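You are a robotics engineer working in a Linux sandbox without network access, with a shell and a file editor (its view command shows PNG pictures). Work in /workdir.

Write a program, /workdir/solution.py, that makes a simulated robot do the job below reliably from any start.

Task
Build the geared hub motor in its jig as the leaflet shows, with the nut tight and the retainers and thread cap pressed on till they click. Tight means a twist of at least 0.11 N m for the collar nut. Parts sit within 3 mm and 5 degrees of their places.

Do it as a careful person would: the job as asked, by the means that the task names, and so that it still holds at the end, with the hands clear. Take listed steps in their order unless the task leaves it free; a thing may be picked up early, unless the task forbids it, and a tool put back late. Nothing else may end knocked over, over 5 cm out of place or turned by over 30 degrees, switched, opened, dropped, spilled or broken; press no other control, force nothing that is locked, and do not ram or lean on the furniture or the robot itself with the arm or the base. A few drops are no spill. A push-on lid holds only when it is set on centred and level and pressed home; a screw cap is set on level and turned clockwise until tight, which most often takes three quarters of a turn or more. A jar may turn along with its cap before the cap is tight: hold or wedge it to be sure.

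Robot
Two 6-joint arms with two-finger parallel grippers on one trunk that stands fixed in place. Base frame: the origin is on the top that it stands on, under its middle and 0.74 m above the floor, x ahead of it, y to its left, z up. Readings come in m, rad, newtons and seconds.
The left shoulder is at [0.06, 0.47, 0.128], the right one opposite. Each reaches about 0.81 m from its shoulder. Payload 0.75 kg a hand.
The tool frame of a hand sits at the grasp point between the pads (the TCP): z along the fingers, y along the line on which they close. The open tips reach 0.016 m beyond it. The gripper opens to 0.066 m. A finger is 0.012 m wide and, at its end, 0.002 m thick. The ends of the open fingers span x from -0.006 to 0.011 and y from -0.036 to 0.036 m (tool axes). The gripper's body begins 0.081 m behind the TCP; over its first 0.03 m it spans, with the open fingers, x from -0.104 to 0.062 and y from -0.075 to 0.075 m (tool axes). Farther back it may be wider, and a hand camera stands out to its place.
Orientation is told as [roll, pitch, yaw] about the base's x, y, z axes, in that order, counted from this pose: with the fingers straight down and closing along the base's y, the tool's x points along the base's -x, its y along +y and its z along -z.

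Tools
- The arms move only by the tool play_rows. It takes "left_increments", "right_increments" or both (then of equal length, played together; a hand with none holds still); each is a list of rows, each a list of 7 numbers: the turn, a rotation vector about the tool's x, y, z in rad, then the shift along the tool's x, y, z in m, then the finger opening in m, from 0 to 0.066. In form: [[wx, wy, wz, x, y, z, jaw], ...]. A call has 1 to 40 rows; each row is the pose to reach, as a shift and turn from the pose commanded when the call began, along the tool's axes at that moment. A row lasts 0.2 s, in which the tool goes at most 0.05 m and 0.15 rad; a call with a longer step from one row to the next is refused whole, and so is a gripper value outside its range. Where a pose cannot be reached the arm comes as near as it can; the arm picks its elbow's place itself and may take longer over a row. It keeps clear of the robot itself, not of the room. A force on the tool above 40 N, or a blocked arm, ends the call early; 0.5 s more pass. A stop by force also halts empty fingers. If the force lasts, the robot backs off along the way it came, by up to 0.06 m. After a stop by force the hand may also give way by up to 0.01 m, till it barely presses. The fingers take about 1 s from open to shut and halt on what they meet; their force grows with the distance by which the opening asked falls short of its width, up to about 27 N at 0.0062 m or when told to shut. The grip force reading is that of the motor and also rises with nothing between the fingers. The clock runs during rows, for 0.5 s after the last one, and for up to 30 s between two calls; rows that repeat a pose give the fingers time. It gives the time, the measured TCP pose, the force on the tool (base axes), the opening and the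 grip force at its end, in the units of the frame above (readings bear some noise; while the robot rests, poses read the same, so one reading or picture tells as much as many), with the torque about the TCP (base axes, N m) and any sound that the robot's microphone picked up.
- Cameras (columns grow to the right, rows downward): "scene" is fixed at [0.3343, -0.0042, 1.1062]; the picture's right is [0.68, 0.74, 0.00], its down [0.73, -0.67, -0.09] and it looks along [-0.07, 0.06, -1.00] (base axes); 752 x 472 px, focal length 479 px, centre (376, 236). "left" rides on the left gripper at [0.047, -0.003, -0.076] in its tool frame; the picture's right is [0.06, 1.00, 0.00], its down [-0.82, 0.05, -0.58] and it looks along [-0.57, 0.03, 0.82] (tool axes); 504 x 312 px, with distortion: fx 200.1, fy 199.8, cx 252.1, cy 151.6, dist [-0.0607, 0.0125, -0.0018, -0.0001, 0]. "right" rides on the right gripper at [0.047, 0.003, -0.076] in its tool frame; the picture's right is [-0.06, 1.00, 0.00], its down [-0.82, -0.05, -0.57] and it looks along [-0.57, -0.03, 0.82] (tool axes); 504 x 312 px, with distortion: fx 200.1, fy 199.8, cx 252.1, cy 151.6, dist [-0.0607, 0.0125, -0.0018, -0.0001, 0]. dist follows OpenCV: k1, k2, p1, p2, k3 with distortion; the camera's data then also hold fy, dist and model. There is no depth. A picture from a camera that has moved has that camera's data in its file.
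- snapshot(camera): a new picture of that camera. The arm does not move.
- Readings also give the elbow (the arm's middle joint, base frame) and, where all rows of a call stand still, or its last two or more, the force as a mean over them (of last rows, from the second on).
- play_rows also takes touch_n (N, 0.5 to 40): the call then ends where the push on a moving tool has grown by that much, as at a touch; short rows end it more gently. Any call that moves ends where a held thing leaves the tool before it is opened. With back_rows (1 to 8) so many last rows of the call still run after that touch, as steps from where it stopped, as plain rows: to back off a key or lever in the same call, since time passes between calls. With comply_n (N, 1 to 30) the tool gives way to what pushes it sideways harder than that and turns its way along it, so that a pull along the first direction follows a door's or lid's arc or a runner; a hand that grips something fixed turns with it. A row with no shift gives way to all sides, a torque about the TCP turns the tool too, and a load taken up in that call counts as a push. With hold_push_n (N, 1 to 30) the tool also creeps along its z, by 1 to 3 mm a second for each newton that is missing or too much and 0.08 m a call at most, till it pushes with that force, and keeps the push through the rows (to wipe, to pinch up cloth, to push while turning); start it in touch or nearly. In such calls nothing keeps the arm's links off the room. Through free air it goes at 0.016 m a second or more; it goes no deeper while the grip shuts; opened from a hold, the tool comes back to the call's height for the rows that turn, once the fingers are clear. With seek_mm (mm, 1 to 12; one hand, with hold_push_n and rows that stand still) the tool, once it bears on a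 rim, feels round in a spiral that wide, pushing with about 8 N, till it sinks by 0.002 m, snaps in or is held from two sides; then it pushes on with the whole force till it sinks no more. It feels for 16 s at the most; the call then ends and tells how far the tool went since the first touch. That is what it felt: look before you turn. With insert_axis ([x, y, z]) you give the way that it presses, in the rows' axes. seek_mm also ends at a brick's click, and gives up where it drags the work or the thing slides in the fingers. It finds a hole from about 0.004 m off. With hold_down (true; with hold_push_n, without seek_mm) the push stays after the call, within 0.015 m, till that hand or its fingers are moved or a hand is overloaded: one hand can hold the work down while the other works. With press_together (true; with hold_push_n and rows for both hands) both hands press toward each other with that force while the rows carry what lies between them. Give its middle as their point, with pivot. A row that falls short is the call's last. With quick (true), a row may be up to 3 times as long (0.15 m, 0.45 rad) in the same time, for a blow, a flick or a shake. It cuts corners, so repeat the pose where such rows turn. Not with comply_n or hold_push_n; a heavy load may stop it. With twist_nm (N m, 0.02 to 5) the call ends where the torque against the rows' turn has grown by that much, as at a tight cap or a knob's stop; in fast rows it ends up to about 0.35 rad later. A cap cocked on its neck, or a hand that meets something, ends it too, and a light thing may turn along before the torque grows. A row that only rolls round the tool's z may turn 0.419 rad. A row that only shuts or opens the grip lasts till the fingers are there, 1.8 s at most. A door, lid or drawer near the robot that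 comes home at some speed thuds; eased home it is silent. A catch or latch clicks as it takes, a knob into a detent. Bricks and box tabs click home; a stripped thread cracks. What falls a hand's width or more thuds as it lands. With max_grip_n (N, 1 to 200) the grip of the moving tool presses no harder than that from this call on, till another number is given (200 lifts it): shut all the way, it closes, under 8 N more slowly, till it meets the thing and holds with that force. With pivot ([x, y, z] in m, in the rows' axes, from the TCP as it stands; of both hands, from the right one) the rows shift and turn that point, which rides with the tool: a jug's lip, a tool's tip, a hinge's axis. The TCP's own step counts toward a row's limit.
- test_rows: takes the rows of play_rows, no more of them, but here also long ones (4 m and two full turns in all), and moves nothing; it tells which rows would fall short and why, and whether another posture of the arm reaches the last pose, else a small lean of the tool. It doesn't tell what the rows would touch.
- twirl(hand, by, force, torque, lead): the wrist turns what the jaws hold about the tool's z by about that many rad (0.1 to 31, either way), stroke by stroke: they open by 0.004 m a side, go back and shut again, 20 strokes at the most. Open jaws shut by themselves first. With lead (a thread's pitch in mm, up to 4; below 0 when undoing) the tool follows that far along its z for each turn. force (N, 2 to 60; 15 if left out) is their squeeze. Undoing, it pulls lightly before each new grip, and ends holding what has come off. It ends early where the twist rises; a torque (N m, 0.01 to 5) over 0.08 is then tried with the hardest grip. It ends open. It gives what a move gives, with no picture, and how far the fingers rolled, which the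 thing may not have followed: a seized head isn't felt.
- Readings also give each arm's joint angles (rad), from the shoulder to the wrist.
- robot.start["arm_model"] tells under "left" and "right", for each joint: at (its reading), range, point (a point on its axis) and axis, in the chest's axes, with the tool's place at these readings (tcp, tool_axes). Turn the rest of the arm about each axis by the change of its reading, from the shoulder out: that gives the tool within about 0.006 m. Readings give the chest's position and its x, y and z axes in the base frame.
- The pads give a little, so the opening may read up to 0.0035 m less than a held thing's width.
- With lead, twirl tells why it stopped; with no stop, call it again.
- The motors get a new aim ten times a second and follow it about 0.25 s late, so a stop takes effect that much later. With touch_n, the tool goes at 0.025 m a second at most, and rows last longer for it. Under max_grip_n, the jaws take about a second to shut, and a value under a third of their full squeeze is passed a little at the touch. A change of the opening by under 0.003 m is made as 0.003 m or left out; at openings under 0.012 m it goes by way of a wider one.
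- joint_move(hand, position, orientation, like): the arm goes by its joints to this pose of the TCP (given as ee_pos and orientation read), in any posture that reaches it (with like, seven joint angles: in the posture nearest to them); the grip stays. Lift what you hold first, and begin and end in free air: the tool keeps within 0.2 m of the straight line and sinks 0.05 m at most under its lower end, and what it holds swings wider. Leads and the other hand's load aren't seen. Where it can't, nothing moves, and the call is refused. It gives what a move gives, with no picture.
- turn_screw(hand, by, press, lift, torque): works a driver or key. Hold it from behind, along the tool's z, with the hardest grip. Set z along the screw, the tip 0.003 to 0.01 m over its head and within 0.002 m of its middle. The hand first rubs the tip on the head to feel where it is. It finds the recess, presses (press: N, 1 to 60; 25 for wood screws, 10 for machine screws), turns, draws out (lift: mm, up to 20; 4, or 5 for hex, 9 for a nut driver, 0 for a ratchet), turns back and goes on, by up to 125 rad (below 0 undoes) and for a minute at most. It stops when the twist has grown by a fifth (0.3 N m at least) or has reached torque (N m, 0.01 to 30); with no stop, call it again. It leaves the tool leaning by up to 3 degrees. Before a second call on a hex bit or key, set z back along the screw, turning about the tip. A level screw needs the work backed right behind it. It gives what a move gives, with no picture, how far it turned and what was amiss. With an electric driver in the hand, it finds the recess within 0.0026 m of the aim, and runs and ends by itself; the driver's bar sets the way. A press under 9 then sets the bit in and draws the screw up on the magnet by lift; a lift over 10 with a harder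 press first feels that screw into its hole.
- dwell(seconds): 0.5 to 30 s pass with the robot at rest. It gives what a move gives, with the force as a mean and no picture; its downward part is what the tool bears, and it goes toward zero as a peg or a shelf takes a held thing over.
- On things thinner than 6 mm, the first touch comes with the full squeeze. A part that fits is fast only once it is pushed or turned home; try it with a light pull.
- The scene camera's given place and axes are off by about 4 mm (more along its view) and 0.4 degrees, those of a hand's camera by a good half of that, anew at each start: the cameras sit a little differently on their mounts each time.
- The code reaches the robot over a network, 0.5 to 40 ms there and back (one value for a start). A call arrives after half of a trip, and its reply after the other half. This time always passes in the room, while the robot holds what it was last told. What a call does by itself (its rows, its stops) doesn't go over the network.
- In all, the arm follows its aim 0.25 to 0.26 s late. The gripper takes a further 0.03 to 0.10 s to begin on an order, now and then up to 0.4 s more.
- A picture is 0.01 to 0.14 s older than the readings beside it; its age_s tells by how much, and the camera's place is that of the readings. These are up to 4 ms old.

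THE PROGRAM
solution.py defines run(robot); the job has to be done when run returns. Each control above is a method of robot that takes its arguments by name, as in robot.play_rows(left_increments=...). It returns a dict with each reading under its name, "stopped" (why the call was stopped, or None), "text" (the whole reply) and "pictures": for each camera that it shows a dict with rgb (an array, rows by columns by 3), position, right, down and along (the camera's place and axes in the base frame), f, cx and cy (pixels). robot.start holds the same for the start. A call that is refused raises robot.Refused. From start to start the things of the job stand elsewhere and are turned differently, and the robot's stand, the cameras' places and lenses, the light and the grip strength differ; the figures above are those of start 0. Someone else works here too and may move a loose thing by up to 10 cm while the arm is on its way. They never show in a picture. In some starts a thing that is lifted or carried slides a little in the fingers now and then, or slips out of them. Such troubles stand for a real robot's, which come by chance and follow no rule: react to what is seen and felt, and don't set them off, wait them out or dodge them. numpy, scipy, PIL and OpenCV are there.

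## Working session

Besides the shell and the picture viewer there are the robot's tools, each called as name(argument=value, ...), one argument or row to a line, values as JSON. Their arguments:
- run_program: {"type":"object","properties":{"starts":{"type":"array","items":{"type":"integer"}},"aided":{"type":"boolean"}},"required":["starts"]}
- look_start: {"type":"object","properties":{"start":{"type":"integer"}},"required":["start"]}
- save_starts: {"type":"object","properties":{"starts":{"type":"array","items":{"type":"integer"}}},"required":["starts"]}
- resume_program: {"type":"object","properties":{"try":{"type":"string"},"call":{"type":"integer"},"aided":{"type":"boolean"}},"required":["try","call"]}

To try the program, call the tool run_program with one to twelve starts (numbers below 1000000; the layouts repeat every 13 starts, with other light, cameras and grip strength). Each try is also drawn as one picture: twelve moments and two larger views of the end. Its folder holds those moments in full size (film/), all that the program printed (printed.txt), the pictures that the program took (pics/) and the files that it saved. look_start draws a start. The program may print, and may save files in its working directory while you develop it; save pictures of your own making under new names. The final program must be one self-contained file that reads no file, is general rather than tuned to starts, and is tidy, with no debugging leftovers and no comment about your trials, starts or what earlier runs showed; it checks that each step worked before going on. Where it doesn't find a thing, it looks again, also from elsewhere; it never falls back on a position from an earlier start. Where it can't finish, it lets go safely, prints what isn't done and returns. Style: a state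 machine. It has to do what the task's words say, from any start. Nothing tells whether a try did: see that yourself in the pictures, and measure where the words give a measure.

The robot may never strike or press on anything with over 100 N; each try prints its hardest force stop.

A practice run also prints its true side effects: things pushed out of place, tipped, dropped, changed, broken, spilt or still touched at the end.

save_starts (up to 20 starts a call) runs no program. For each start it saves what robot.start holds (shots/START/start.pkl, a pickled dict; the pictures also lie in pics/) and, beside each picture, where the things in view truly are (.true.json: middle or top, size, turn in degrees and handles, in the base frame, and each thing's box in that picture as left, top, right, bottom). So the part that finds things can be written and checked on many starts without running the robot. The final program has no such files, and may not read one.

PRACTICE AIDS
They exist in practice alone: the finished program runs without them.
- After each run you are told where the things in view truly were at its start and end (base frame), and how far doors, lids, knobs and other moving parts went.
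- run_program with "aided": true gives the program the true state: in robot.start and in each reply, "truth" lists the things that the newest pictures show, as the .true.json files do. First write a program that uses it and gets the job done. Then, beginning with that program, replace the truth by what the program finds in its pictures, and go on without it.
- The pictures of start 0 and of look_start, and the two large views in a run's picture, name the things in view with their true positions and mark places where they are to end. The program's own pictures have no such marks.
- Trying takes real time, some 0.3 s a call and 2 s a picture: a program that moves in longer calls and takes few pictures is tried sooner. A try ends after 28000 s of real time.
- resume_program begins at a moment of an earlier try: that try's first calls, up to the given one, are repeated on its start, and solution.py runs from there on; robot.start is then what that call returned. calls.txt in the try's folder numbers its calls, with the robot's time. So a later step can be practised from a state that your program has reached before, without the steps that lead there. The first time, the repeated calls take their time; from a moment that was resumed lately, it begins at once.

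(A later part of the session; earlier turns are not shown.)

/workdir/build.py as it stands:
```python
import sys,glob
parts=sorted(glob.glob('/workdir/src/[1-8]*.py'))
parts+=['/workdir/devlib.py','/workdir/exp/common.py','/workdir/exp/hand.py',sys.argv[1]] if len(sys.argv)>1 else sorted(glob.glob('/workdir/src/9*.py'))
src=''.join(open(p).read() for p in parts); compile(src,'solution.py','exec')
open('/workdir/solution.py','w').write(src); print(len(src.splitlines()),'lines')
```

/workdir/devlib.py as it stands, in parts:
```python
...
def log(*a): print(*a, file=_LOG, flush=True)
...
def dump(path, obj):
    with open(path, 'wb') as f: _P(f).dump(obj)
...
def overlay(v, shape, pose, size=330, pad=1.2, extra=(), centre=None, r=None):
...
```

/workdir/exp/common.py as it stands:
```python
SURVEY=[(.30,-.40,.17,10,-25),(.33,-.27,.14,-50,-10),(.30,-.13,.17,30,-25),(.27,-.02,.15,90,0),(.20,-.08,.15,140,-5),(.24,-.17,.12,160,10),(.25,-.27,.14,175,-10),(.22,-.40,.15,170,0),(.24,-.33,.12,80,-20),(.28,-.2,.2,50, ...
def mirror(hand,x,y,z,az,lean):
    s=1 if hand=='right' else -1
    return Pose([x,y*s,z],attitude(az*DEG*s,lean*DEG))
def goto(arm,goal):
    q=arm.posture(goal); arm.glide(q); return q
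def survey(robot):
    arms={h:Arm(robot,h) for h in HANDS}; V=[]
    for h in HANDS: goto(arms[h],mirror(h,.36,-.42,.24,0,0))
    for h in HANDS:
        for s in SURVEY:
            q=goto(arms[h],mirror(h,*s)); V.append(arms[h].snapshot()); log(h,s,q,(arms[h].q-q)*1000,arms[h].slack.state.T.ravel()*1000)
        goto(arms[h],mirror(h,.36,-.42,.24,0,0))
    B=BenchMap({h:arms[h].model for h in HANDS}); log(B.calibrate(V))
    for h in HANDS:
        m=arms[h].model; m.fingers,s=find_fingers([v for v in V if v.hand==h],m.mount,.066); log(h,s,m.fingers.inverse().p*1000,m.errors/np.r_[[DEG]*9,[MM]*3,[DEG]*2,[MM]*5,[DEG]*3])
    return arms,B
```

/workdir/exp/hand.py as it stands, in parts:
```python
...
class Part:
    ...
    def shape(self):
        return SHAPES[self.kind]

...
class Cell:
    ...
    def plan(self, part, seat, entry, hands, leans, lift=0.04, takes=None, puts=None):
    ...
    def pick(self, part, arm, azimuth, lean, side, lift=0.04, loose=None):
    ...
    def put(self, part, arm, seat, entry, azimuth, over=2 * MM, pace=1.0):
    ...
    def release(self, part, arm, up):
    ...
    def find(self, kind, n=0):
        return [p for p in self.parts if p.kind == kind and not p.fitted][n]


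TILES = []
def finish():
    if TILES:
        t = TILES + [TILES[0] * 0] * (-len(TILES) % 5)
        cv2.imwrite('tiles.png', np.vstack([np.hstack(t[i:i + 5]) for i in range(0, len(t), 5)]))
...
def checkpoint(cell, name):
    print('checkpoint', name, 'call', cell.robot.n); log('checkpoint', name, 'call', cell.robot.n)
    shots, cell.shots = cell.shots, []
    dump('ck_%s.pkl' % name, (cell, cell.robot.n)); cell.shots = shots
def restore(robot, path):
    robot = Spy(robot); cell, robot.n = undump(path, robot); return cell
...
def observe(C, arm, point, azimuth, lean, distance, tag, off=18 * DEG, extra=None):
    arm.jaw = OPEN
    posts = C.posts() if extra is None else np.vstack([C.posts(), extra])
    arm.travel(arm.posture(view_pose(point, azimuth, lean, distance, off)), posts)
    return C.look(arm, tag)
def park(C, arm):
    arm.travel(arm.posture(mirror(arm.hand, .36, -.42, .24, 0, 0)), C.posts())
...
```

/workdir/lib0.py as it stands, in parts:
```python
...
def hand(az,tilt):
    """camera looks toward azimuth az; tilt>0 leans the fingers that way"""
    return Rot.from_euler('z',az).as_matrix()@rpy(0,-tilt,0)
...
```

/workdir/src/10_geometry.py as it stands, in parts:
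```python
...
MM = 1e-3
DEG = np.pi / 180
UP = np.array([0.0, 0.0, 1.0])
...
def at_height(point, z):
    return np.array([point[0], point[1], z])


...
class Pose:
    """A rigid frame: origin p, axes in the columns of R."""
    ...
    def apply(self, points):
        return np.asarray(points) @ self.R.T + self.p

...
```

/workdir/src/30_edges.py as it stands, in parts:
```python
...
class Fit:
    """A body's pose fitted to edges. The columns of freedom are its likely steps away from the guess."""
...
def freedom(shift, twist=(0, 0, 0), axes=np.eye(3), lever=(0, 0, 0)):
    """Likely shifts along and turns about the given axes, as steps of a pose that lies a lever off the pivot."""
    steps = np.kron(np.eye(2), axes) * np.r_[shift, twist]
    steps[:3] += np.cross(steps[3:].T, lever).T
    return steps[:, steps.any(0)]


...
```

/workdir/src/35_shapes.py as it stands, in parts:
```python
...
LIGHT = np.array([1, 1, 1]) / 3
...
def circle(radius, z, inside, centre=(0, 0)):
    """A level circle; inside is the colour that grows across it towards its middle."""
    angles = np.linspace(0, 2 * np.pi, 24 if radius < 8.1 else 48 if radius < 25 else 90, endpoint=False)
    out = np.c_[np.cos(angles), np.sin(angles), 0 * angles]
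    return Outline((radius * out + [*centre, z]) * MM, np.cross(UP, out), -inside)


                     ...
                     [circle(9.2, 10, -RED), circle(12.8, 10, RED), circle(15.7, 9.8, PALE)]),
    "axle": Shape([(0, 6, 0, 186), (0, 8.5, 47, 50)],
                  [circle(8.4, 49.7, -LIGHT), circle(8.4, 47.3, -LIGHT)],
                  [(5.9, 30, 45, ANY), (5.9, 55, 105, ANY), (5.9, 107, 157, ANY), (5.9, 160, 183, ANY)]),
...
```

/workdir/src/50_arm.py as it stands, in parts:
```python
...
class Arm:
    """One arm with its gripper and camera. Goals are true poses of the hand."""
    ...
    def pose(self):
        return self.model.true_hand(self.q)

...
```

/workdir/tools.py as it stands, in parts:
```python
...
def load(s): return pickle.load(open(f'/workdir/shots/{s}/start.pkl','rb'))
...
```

resume_program(
  try="014_start0",
  call=105,
)

```text
start 0: the program ran to its end; ended at 176 s after 38 calls; force stops 0; side effects: none; picture: runs/015_start0/film.png
truly, at the start (base frame, m): drive cover middle [0.31, -0.119, 0.009], turned 90.0 degrees; sealed bearing middle [0.157, -0.111, 0.005], turned 121.0 degrees; long axle middle [0.065, -0.235, 0.101], turned 90.0 degrees; planet carrier middle [0.295, -0.278, 0.019], turned 61.0 degrees; planet gear middle [0.158, -0.186, 0.006], turned 77.0 degrees; planet gear middle [0.198, -0.254, 0.006], turned 71.0 degrees; planet gear middle [0.101, -0.345, 0.006], turned 58.0 degrees; rotor bell middle [0.065, -0.15, 0.034], turned 90.0 degrees; small stator middle [0.3, 0.19, 0.019], turned 85.0 degrees; hub shell middle [0.013, 0.153, 0.046], turned 70.0 degrees; top cover middle [0.309, 0.307, 0.008], turned 93.0 degrees; sealed bearing middle [0.178, 0.17, 0.005], turned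 122.0 degrees; dust seal middle [0.206, 0.344, 0.005], turned 107.0 degrees; brass spacer middle [0.208, 0.233, 0.007], turned 60.0 degrees; thick washer middle [0.2, 0.425, 0.016], turned 90.0 degrees; gear retainer middle [0.272, 0.124, 0.005], turned 80.0 degrees
truly, at the end (base frame, m): drive cover middle [0.17, 0.04, 0.049], turned 105.0 degrees; sealed bearing middle [0.17, 0.04, 0.055], turned 151.0 degrees; long axle middle [0.17, 0.04, 0.105], turned 89.0 degrees; planet carrier middle [0.295, -0.278, 0.019], turned 61.0 degrees; planet gear middle [0.158, -0.186, 0.006], turned 77.0 degrees; planet gear middle [0.198, -0.254, 0.006], turned 71.0 degrees; planet gear middle [0.101, -0.345, 0.006], turned 58.0 degrees; rotor bell middle [0.065, -0.15, 0.034], turned 90.0 degrees; small stator middle [0.3, 0.19, 0.019], turned 85.0 degrees; hub shell middle [0.013, 0.153, 0.046], turned 70.0 degrees; top cover middle [0.309, 0.307, 0.008], turned 93.0 degrees; sealed bearing middle [0.178, 0.17, 0.005], turned 122.0 degrees; dust seal middle [0.206, 0.344, 0.005], turned 107.0 degrees; brass spacer middle [0.208, 0.233, 0.007], turned 60.0 degrees; thick washer middle [0.2, 0.425, 0.016], turned 90.0 degrees; gear retainer middle [0.272, 0.124, 0.005], turned 80.0 degrees
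checkpoint axle_held call 120
checkpoint axle_hover call 125
checkpoint axle call 143
calls 143
```

```bash
cd /workdir; cat runs/015_start0/log.txt
```

```text
  look axle n41 jump [-0.36 -0.41  0.11 -0.74  0.82 -0.17] left [-0.1  -0.11  0.03]
  look axle n171 jump [-0.21  0.01 -0.38  0.04  0.39  0.13] left [-0.08  0.02 -0.13]
axle [  64.47 -236.46    8.  ] [ 0.03 -0.03] 0.827181400899534
plan axle ('right', np.float64(10.0), 1, np.float64(90.0), np.float64(90.0), np.float64(19.9), np.float64(19.4))
  look over axle n103 jump [-0.18 -0.07 -0.03 -0.7   0.68 -0.09] left [-0.1  -0.06 -0.02]
  fit [-0.08  0.12  0.   -0.01 -1.29 -0.  ] support 0.94 210
  at above miss [ 0.26 -1.79  4.1 ] deg [ 0.63 -0.36  0.08] call 112 F [0.8 2.  2.2]
  at above miss [-0.14  0.34 -1.32] deg [ 0.05 -0.14  0.14] call 113 F [-0.7  0.2  2.4]
  at grasp miss [-0.19  0.68 -0.42] deg [-0.34 -0.02 -0.25] call 114 F [0.3 0.  2.5]
  at grasp miss [ 0.34 -0.42 -0.62] deg [-0.64 -0.02  0.26] call 116 F [-0.1 -0.7 -0.7]
  at shut miss [ 0.03 -0.08 -0.52] deg [-0.52 -0.02  0.26] call 117 F [ 0.7 -0.8  0.2]
  width 11.2 force 27.7
  look shut n141 jump [-0.04 -0.15  0.15 -0.14 -0.49 -0.46] left [-0.   -0.08  0.1 ]
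  fit [-0.05  0.05  0.   -0.02 -0.36  0.  ] support 0.95 171
  look lifted n157 jump [ 0.03 -0.2   0.   -0.76 -0.08 -0.1 ] left [ 0.02 -0.12  0.  ]
  in hand [ 1.32  0.01 -0.27] [-0.01  0.46  0.01] support 0.97 171 width 11.2
checkpoint axle_held call 120
  look hover n98 jump [-0.07 -0.05  0.21  0.03 -0.02 -0.07] left [-0.05 -0.04  0.11]
  in hand [ 0.12 -0.06 -0.07] [ 0.02 -0.02 -0.  ] support 0.94 171 width 11.2
  look side n59 jump [-0.55 -0.05  0.11  0.52  0.8  -3.12] left [-0.02  0.01  0.03]
two views [-0.09  5.63  3.54  9.53 -2.53  0.  ] 0.5112550590172694
checkpoint axle_hover call 125
  at hover miss [-6.64  1.08 -5.15] deg [-0.37  0.27  0.08] call 126 F [0.  5.2 1.6]
  look hover n77 jump [-0.14  0.06  0.09  0.47  0.37  0.43] left [-0.11  0.04  0.06]
  in hand [ 8.21 -0.49 -1.18] [0.2  2.93 0.72] support 0.86 162 width 11.2
  at near miss [-2.16  1.18 -0.77] deg [-0.06  0.1   0.61] call 128 F [0.  7.2 2.8]
  at near miss [ 2.56 -1.22  0.67] deg [-0.33 -0.52  0.  ] call 134 F [-1.  -2.2 -4.4]
  at down 45 miss [ 1.24  0.65 -2.85] deg [-0.28 -0.19  0.11] call 135 F [1.8 5.9 1.9]
  at down 25 miss [ 0.22  0.81 -3.56] deg [-0.35  0.08  0.14] call 136 F [2.4 7.4 1.6]
  at down 5 miss [ 0.33  2.44 -2.84] deg [-0.06 -0.03  0.08] call 137 F [1.3 7.6 0.8]
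  at down -6 miss [0.46 6.19 8.16] deg [ 1.14 -0.19  0.25] call 138 F [0.1 5.1 6.9]
  part z [168.11  45.1   15.16] None 
  look side n71 jump [ 0.04 -0.3   0.16 -0.32  0.65 -0.17] left [-0.01 -0.05  0.07]
  look put n121 jump [-0.01 -0.02  0.27  1.06 -0.25  0.18] left [-0.02 -0.    0.2 ]
  lies at [167.69  40.12  12.58] tilt [-0.03 -0.95] support 0.88 210
  look side n67 jump [ 0.16 -0.12  0.12 -0.05  0.43 -0.42] left [ 0.04 -0.01  0.08]
checkpoint axle call 143
```

View /workdir/runs/015_start0/full.png

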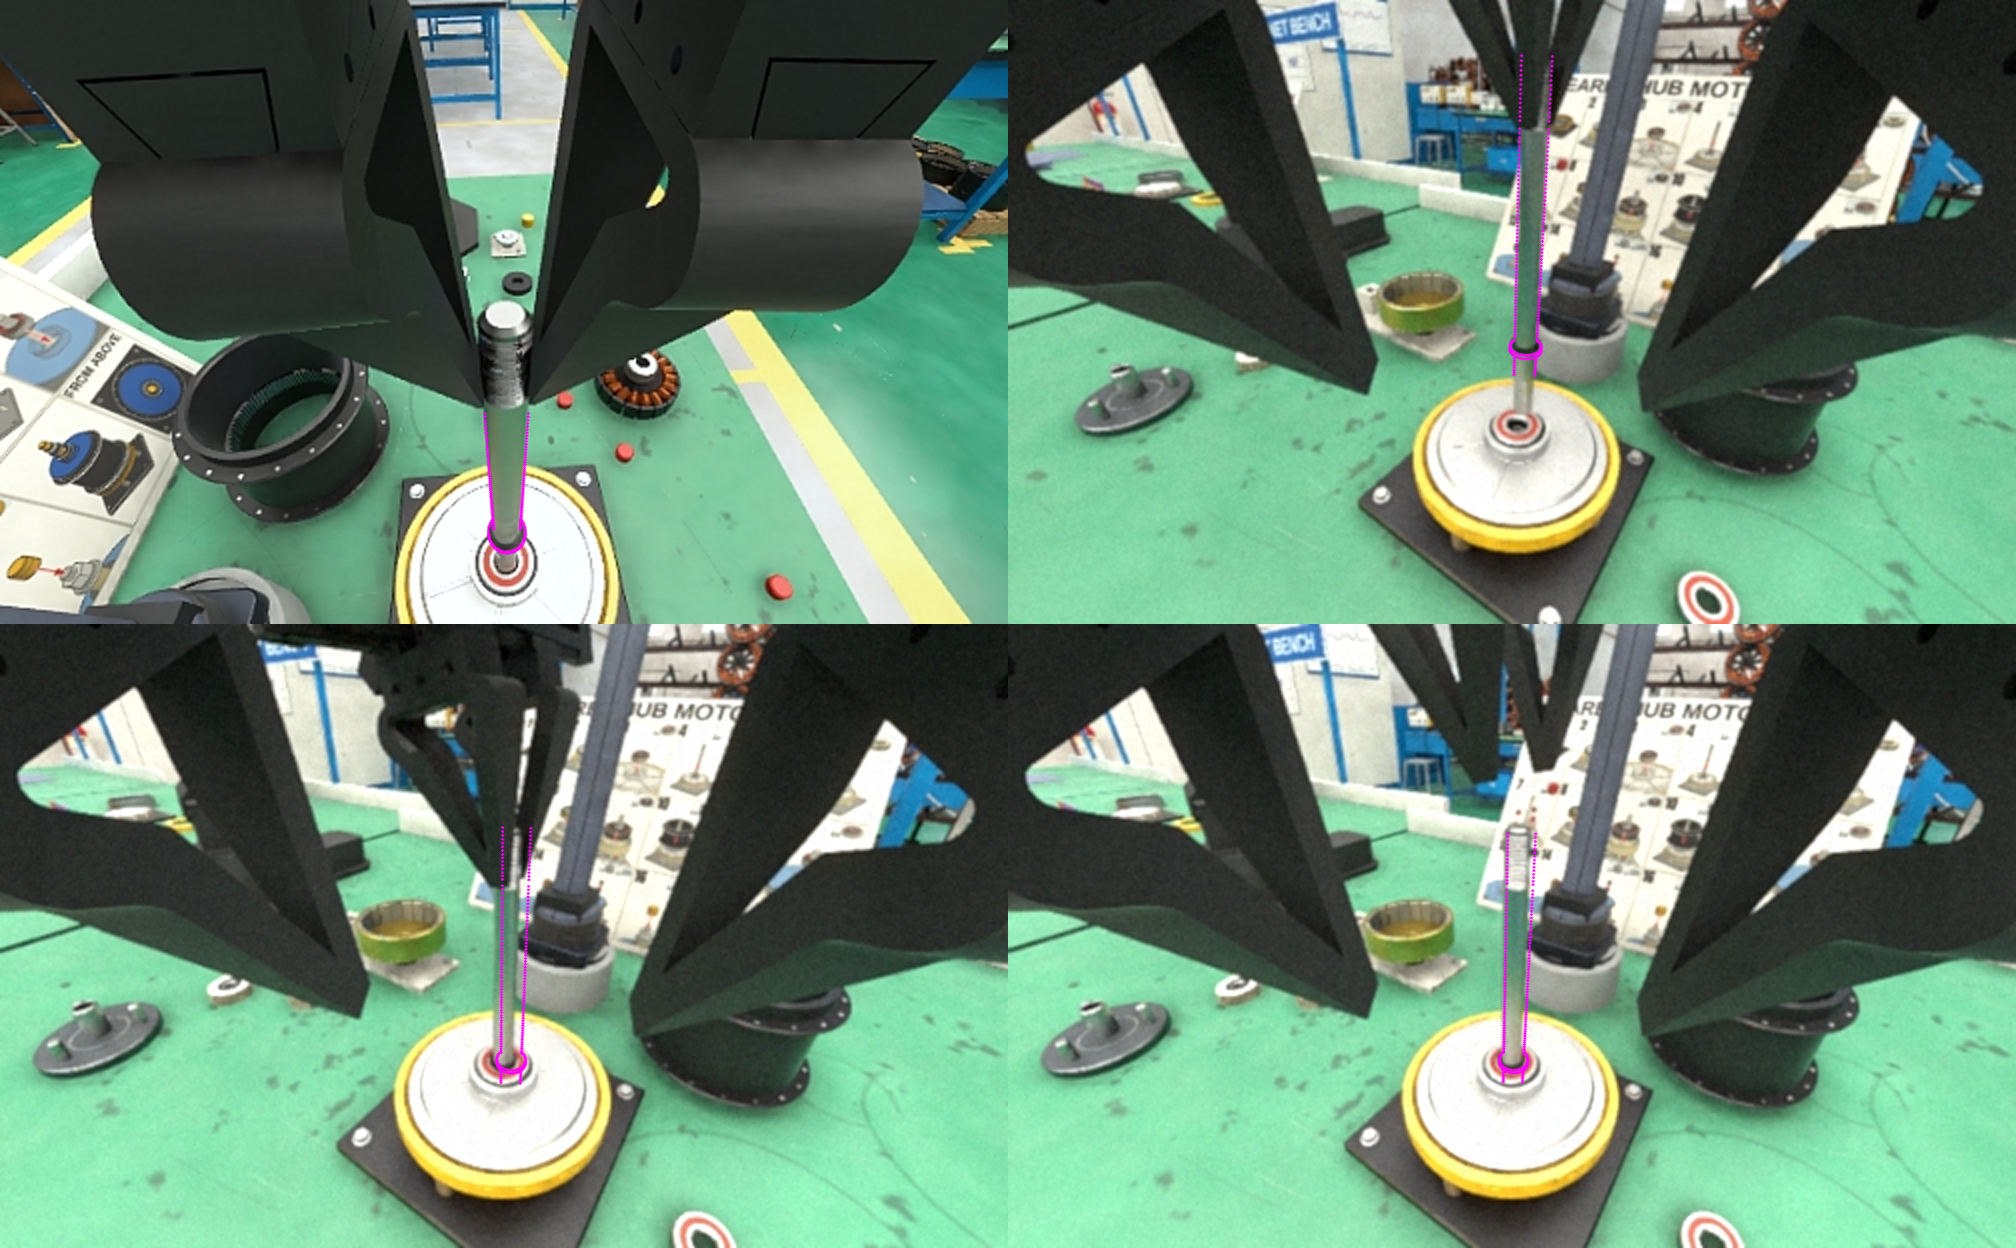

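```bash
cd /workdir; python - <<'EOF'
s=open('src/35_shapes.py').read()
s=s.replace('(0, 8.5, 47, 50)','(0, 8.5, 48, 51)').replace('circle(8.4, 49.7, -LIGHT), circle(8.4, 47.3, -LIGHT)','circle(8.4, 50.7, -LIGHT), circle(8.4, 48.3, -LIGHT)')
open('src/35_shapes.py','w').write(s)
s=open('exp/hand.py').read()
s=s.replace("        finish()\n","        finish(); pickle.dump(MOVES, open('moves.pkl', 'wb'))\n")
s+='''MOVES = []
_follow = Arm.follow
def follow(self, path, learn=True):
    q0, aim0, st = self.q.copy(), self.aim.copy(), self.slack.state.copy()
    _follow(self, path, learn)
    MOVES.append(dict(hand=self.hand, q0=q0, aim0=aim0, path=np.array(path), aim=self.aim.copy(), q=self.q.copy(), state=st, learn=learn, load=len(self.load), n=self.robot.n))
Arm.follow = follow
'''
open('exp/hand.py','w').write(s)
EOF
cat > exp/e8.py <<'EOF'
@guarded
def run(robot,box):
    C=restore(robot,'/workdir/runs/015_start0/ck_axle.pkl'); box.append(C); arm=C.arms['right']; L=C.arms['left']
    b=[p for p in C.parts if p.kind=='bearing'][0]; ax=[p for p in C.parts if p.kind=='axle'][0]
    ax.pose=Pose(at_height(b.pose.p,.012)); top=ax.pose.apply([0,0,.186])
    park(C,L)
    V=[observe(C,arm,top-UP*.02,a*DEG,l*DEG,.135,'axle',22*DEG) for a,l in ((130,25),(45,25),(90,10))]
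    dump('V.pkl',V)
    fit=Fit(V,ax.shape.outline,ax.pose,freedom([.3*MM,.3*MM,0],[1*DEG,1*DEG,0],lever=[0,0,-.04]),(6,3,2,1.5,1.5)); top=fit.pose.apply([0,0,.186]); log('axle',fit.pose.p*1000,top*1000,fit.support)
    for v in V: TILES.append(overlay(v,ax.shape,fit.pose,300,1,centre=top-UP*.01,r=.022))
    ax.pose=fit.pose
    checkpoint(C,'axle_seen')
    p=C.find('carrier'); seat=Pose(at_height(top,.063))
    arm,lean,side,a1,a2=C.plan(p,seat,.198,['right'],[30,35,40,45,50,-45,-50])
    C.pick(p,arm,a1,lean,side,lift=.05)
    C.put(p,arm,seat,.198,a2,over=4*MM); C.release(p,arm,.13); p.fitted=True
    checkpoint(C,'carrier')
EOF
python build.py exp/e8.py
```

```text
1178 lines
```

resume_program(
  try="015_start0",
  call=143,
)

```text
start 0: the program ran to its end; ended at 232 s after 31 calls; force stops 0; side effects: gm carrier is still touched; picture: runs/016_start0/film.png
truly, at the start (base frame, m): drive cover middle [0.31, -0.119, 0.009], turned 90.0 degrees; sealed bearing middle [0.157, -0.111, 0.005], turned 121.0 degrees; long axle middle [0.065, -0.235, 0.101], turned 90.0 degrees; planet carrier middle [0.295, -0.278, 0.019], turned 61.0 degrees; planet gear middle [0.158, -0.186, 0.006], turned 77.0 degrees; planet gear middle [0.198, -0.254, 0.006], turned 71.0 degrees; planet gear middle [0.101, -0.345, 0.006], turned 58.0 degrees; rotor bell middle [0.065, -0.15, 0.034], turned 90.0 degrees; small stator middle [0.3, 0.19, 0.019], turned 85.0 degrees; hub shell middle [0.013, 0.153, 0.046], turned 70.0 degrees; top cover middle [0.309, 0.307, 0.008], turned 93.0 degrees; sealed bearing middle [0.178, 0.17, 0.005], turned 122.0 degrees; dust seal middle [0.206, 0.344, 0.005], turned 107.0 degrees; brass spacer middle [0.208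, 0.233, 0.007], turned 60.0 degrees; thick washer middle [0.2, 0.425, 0.016], turned 90.0 degrees; gear retainer middle [0.272, 0.124, 0.005], turned 80.0 degrees
truly, at the end (base frame, m): drive cover middle [0.17, 0.04, 0.049], turned 105.0 degrees; sealed bearing middle [0.17, 0.039, 0.055], turned 151.0 degrees; long axle middle [0.169, 0.039, 0.105], turned 89.0 degrees; planet carrier middle [0.172, 0.055, 0.214], turned -95.0 degrees; planet gear middle [0.158, -0.186, 0.006], turned 77.0 degrees; planet gear middle [0.198, -0.254, 0.006], turned 71.0 degrees; planet gear middle [0.101, -0.345, 0.006], turned 58.0 degrees; rotor bell middle [0.065, -0.15, 0.034], turned 90.0 degrees; small stator middle [0.3, 0.19, 0.019], turned 85.0 degrees; hub shell middle [0.013, 0.153, 0.046], turned 70.0 degrees; top cover middle [0.309, 0.307, 0.008], turned 93.0 degrees; sealed bearing middle [0.178, 0.17, 0.005], turned 122.0 degrees; dust seal middle [0.206, 0.344, 0.005], turned 107.0 degrees; brass spacer middle [0.208, 0.233, 0.007], turned 60.0 degrees; thick washer middle [0.2, 0.425, 0.016], turned 90.0 degrees; gear retainer middle [0.272, 0.124, 0.005], turned 80.0 degrees
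checkpoint axle_seen call 150
1000), arm.hold.p)
    ~~~~~~~~^^^^^^^^^^^^^^^^^^^^^^^^^^^^^^^^^^^^^
  File "solution.py", line 788, in line
    self.follow(path[1:], learn)
    ~~~~~~~~~~~^^^^^^^^^^^^^^^^^
  File "solution.py", line 1159, in follow
    _follow(self, path, learn)
    ~~~~~~~^^^^^^^^^^^^^^^^^^^
  File "solution.py", line 769, in follow
    self.play(aims)
    ~~~~~~~~~^^^^^^
  File "solution.py", line 756, in play
    self.note(self.robot.play_rows(**{self.hand + "_increments": rows}, **options))
              ~~~~~~~~~~~~~~~~~~~~^^^^^^^^^^^^^^^^^^^^^^^^^^^^^^^^^^^^^^^^^^^^^^^^
  File "solution.py", line 862, in f
    o = getattr(s.r, name)(**k); s.n += 1
           ~~~~~~~~~~~~^^
Refused: row 1 steps farther than a row can; nothing moved

calls 173
```

```bash
cd /workdir; head -40 runs/016_start0/log.txt; cat > mv.py <<'EOF'
import pickle,sys,numpy as np
np.set_printoptions(precision=1,suppress=True,linewidth=220,formatter={'float':lambda x:'%6.1f'%x})
for m in pickle.load(open(sys.argv[1]+'/moves.pkl','rb')):
    print(m['n'],len(m['path']),'want',(m['path'][-1]-m['q0'])*1000,'miss',(m['q']-m['path'][-1])*1000,'lead',(m['aim']-m['q'])*1000)
EOF
python mv.py runs/016_start0
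```

```text
  look axle n72 jump [ 0.   -0.06  0.03 -0.04  0.32 -0.05] left [-0.01 -0.04  0.03]
  look axle n105 jump [-0.12  0.1   0.12  1.33  0.23  0.87] left [-0.07  0.1   0.09]
  look axle n124 jump [ 0.16 -0.03  0.16  0.6  -0.66 -1.27] left [ 0.12 -0.02  0.13]
axle [167.9   39.09  12.  ] [167.42  38.69 198.  ] 0.8346218393990369
checkpoint axle_seen call 150
plan carrier ('right', np.float64(40.0), 1, np.float64(239.99999999999997), np.float64(75.0), np.float64(15.1), np.float64(8.7))
  look over carrier n13 jump [-0.12 -0.18  0.16 -0.44  0.76  0.07] left [-0.05 -0.06  0.09]
  fit [ 1.26 -0.38  0.    0.    0.   25.92] support 0.38 186
  at above miss [1.4  0.97 0.94] deg [ 0.29  0.1  -0.12] call 153 F [0.6 1.4 1.7]
  at above miss [-0.58 -0.45  1.34] deg [ 0.04  0.43 -1.76] call 154 F [-2.2 -0.9 -0.4]
  at grasp miss [ 0.6  -0.18  0.18] deg [ 0.18 -0.   -0.2 ] call 155 F [1.1 0.8 0.9]
  at grasp miss [ 0.6  -0.18  0.18] deg [ 0.18 -0.   -0.2 ] call 155 F [1.1 0.8 0.9]
  at shut miss [-0.04 -0.39 -1.02] deg [ 0.15 -0.04  0.12] call 156 F [0.5 0.7 1.5]
  width 16.7 force 27.0
  look shut n39 jump [-0.13  0.06  0.1   0.12  0.1   0.04] left [-0.06  0.04  0.06]
  fit [ -0.32  -0.03   0.     0.     0.   -31.77] support 0.37 205
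  look lifted n9 jump [-0.04 -0.07  0.06 -0.21  0.36  0.09] left [-0.03 -0.05  0.05]
  in hand [ 0.08  0.24 -0.8 ] [ 0.12 -1.11  0.19] support 0.37 203 width 16.7
  at hover miss [ 2.04 -1.04 -2.58] deg [-0.71 -0.19 -0.2 ] call 161 F [ 1.1  5.6 -3. ]
  look hover n48 jump [-0.03  0.01  0.05  0.58  0.35 -0.18] left [-0.03  0.01  0.03]
  in hand [0.4  0.36 0.18] [-0.02 -0.66  0.9 ] support 0.08 207 width 16.7
  at near miss [ 0.59 -0.07  3.99] deg [ 0.45  0.19 -0.11] call 163 F [ 0.   1.  -1.2]
  at near miss [ 0.07 -0.76  0.86] deg [ 0.01 -0.11  0.37] call 169 F [ 0.6 -1.9 -5.8]
  at down 133 miss [0.   2.55 6.37] deg [ 0.98 -0.27  0.18] call 170 F [-0.4  0.2  0.9]
  at down 113 miss [ 1.48  9.74 21.08] deg [ 3.69 -0.79  0.26] call 171 F [ 1.7  8.2 12.7]
  at down 93 miss [ 2.11 13.99 38.43] deg [ 5.92 -1.52  0.64] call 172 F [ 1.2  6.1 20.7]
  at down 73 miss [ 3.5  19.67 58.68] deg [ 8.41 -1.96  0.45] call 173 F [ 0.4  1.3 32.2]
Traceback (most recent call last):
  File "solution.py", line 1110, in run
    try: body(robot, box)
         ~~~~^^^^^^^^^^^^
  File "solution.py", line 1177, in run
    C.put(p,arm,seat,.198,a2,over=4*MM); C.release(p,arm,.13); p.fitted=True
    ~~~~~^^^^^^^^^^^^^^^^^^^^^^^^^^^^^^
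  File "solution.py", line 1074, in put
    arm.line(raised(goal, h), 0.004, learn=False); self.miss(arm, raised(goal, h), 'down %.0f' % (h * 1000), arm.hold.p)
    ~~~~~~~~^^^^^^^^^^^^^^^^^^^^^^^^^^^^^^^^^^^^^
  File "solution.py", line 788, in line
    self.follow(path[1:], learn)
    ~~~~~~~~~~~^^^^^^^^^^^^^^^^^
144 25 want [-718.3 -429.7  316.2 -426.7   53.5 1917.0] miss [  27.4   -3.9    6.4    1.0   -0.5   10.6] lead [  -2.3  -18.0  -18.2   -3.6   20.4    1.2]
145 7 want [-165.5  -61.0  183.3  333.9  -86.8 -878.0] miss [  -0.3   11.8  -17.1   -3.5    5.2   -3.7] lead [  -2.6  -28.4  -10.1    8.1    3.0   -2.5]
147 15 want [ 325.0 -118.9  176.9 -680.1 -182.9 1879.5] miss [   1.1   -4.0    2.6    7.0   -2.0    4.5] lead [  -0.6  -24.2  -13.1   -2.8    5.0    3.7]
149 9 want [-159.4  174.8 -331.4  327.3  315.4 -994.2] miss [  -0.9   -8.5    1.6   -5.1   -3.2   -5.1] lead [  -2.8    2.6  -31.9    6.3   13.5   -1.7]
151 35 want [-542.1  -38.4  683.6 -193.4  211.7 3148.0] miss [   0.9   10.0  -11.9    3.5    1.9    3.2] lead [  -3.7  -27.2   -2.5   -2.1   11.6    4.7]
153 2 want [  -3.4   43.0   43.2   -3.0  -85.8    8.2] miss [  -3.2    1.3   -7.8    2.9    3.5   -4.2] lead [  -0.5   -8.4    5.2   -5.0    2.3    8.9]
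154 1 want [ -10.1    0.0    0.0   16.0    6.6   16.1] miss [   1.9    0.1    1.9   -2.3    1.2   -0.2] lead [  -3.5  -17.9   -8.2    3.3   10.2    7.7]
155 4 want [  11.5   33.3   21.8  -15.9  -61.3   -3.5] miss [  -3.2   -0.9   -0.6    1.9   -0.8   -0.8] lead [   3.5   -7.4    3.3   -5.9    3.0   -1.2]
158 7 want [  -0.2  -86.0  -50.2   -2.9  134.4  -22.1] miss [  -1.3   10.2    4.5   -1.6   -7.4    1.3] lead [   1.7  -37.1  -19.5   -3.6   18.2   -2.6]
160 18 want [ 494.6 -211.2 -309.2  104.8 -666.3 -1057.6] miss [   6.2   -5.2   24.0   -1.3   -0.0    6.0] lead [  -2.8  -29.9  -43.3    4.9    6.4   -8.2]
161 17 want [  86.3  -69.3  116.7   -1.8 -233.7 -1765.4] miss [  -1.6    5.9   -3.8   -6.8    9.7    1.9] lead [  -1.1  -35.8  -16.2    4.0   -3.3  -10.0]
163 2 want [   5.3    4.1   11.2   -6.1  -14.2    4.1] miss [  -3.2   -5.1   -3.8    6.1    1.7   -2.3] lead [   2.2   -7.1  -12.4   -2.2   -5.0    1.7]
164 1 want [   2.7    5.1    3.6   -4.2   -1.6   -0.4] miss [   1.4   -4.6    6.1    0.5  -12.4    3.3] lead [  -0.5   -2.9  -19.9   -0.3    8.1   -7.5]
165 1 want [  -2.3    0.0    0.0    1.6    4.1   -5.8] miss [  -2.6    0.2   -1.0   11.8    2.1  -16.4] lead [  -3.0  -19.5  -27.8   -4.3   10.6    6.7]
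166 1 want [   0.3    0.0    0.0   -3.9   -1.1    4.6] miss [   1.3   -1.0    0.8   -8.4    4.0   14.2] lead [  -2.7  -18.3  -29.6    5.3   -1.7   -6.7]
167 1 want [   0.2    0.0    0.0    3.7   -5.0   -6.7] miss [  -0.9    1.2   -1.1   -1.9   -0.1   -0.6] lead [  -0.5  -20.5  -27.7    4.3   -0.0   -2.2]
168 1 want [   0.7    0.0    0.0    2.7    1.7   -1.0] miss [  -0.5    0.1   -0.3    5.8    1.1   -6.1] lead [   0.8  -19.4  -28.5   -2.2    8.7    3.5]
169 1 want [  -0.3    0.0    0.0   -3.1   -0.8    2.1] miss [   1.8    1.0   -2.7   -6.1    7.0    4.3] lead [  -2.9  -20.3  -26.1    4.8   -7.4   -2.6]
170 2 want [   1.7    4.7   16.5   -6.0  -20.1   12.8] miss [   0.9   -4.4   -7.8    0.0   -5.6   -2.5] lead [  -0.2   -0.3   -9.4    1.7    1.0    2.0]
171 7 want [  -0.9   12.0   64.9   -5.0  -58.9    9.6] miss [   0.2  -14.8  -21.7   -0.3  -29.5   -2.5] lead [  -3.2   10.1    4.5    2.0   24.9    2.0]
172 11 want [  -0.2   26.5   73.8   -5.6  -34.2   10.5] miss [   0.7  -34.0  -35.3   -1.4  -37.7   -9.3] lead [  -1.9   29.3   18.1    3.1   33.2    8.9]
173 15 want [  -0.7   49.7   82.7   -5.8  -25.2   18.5] miss [   0.8  -53.2  -56.4   -5.7  -41.2   -2.6] lead [  -3.8   48.5   39.2    7.4   36.7    2.2]
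```

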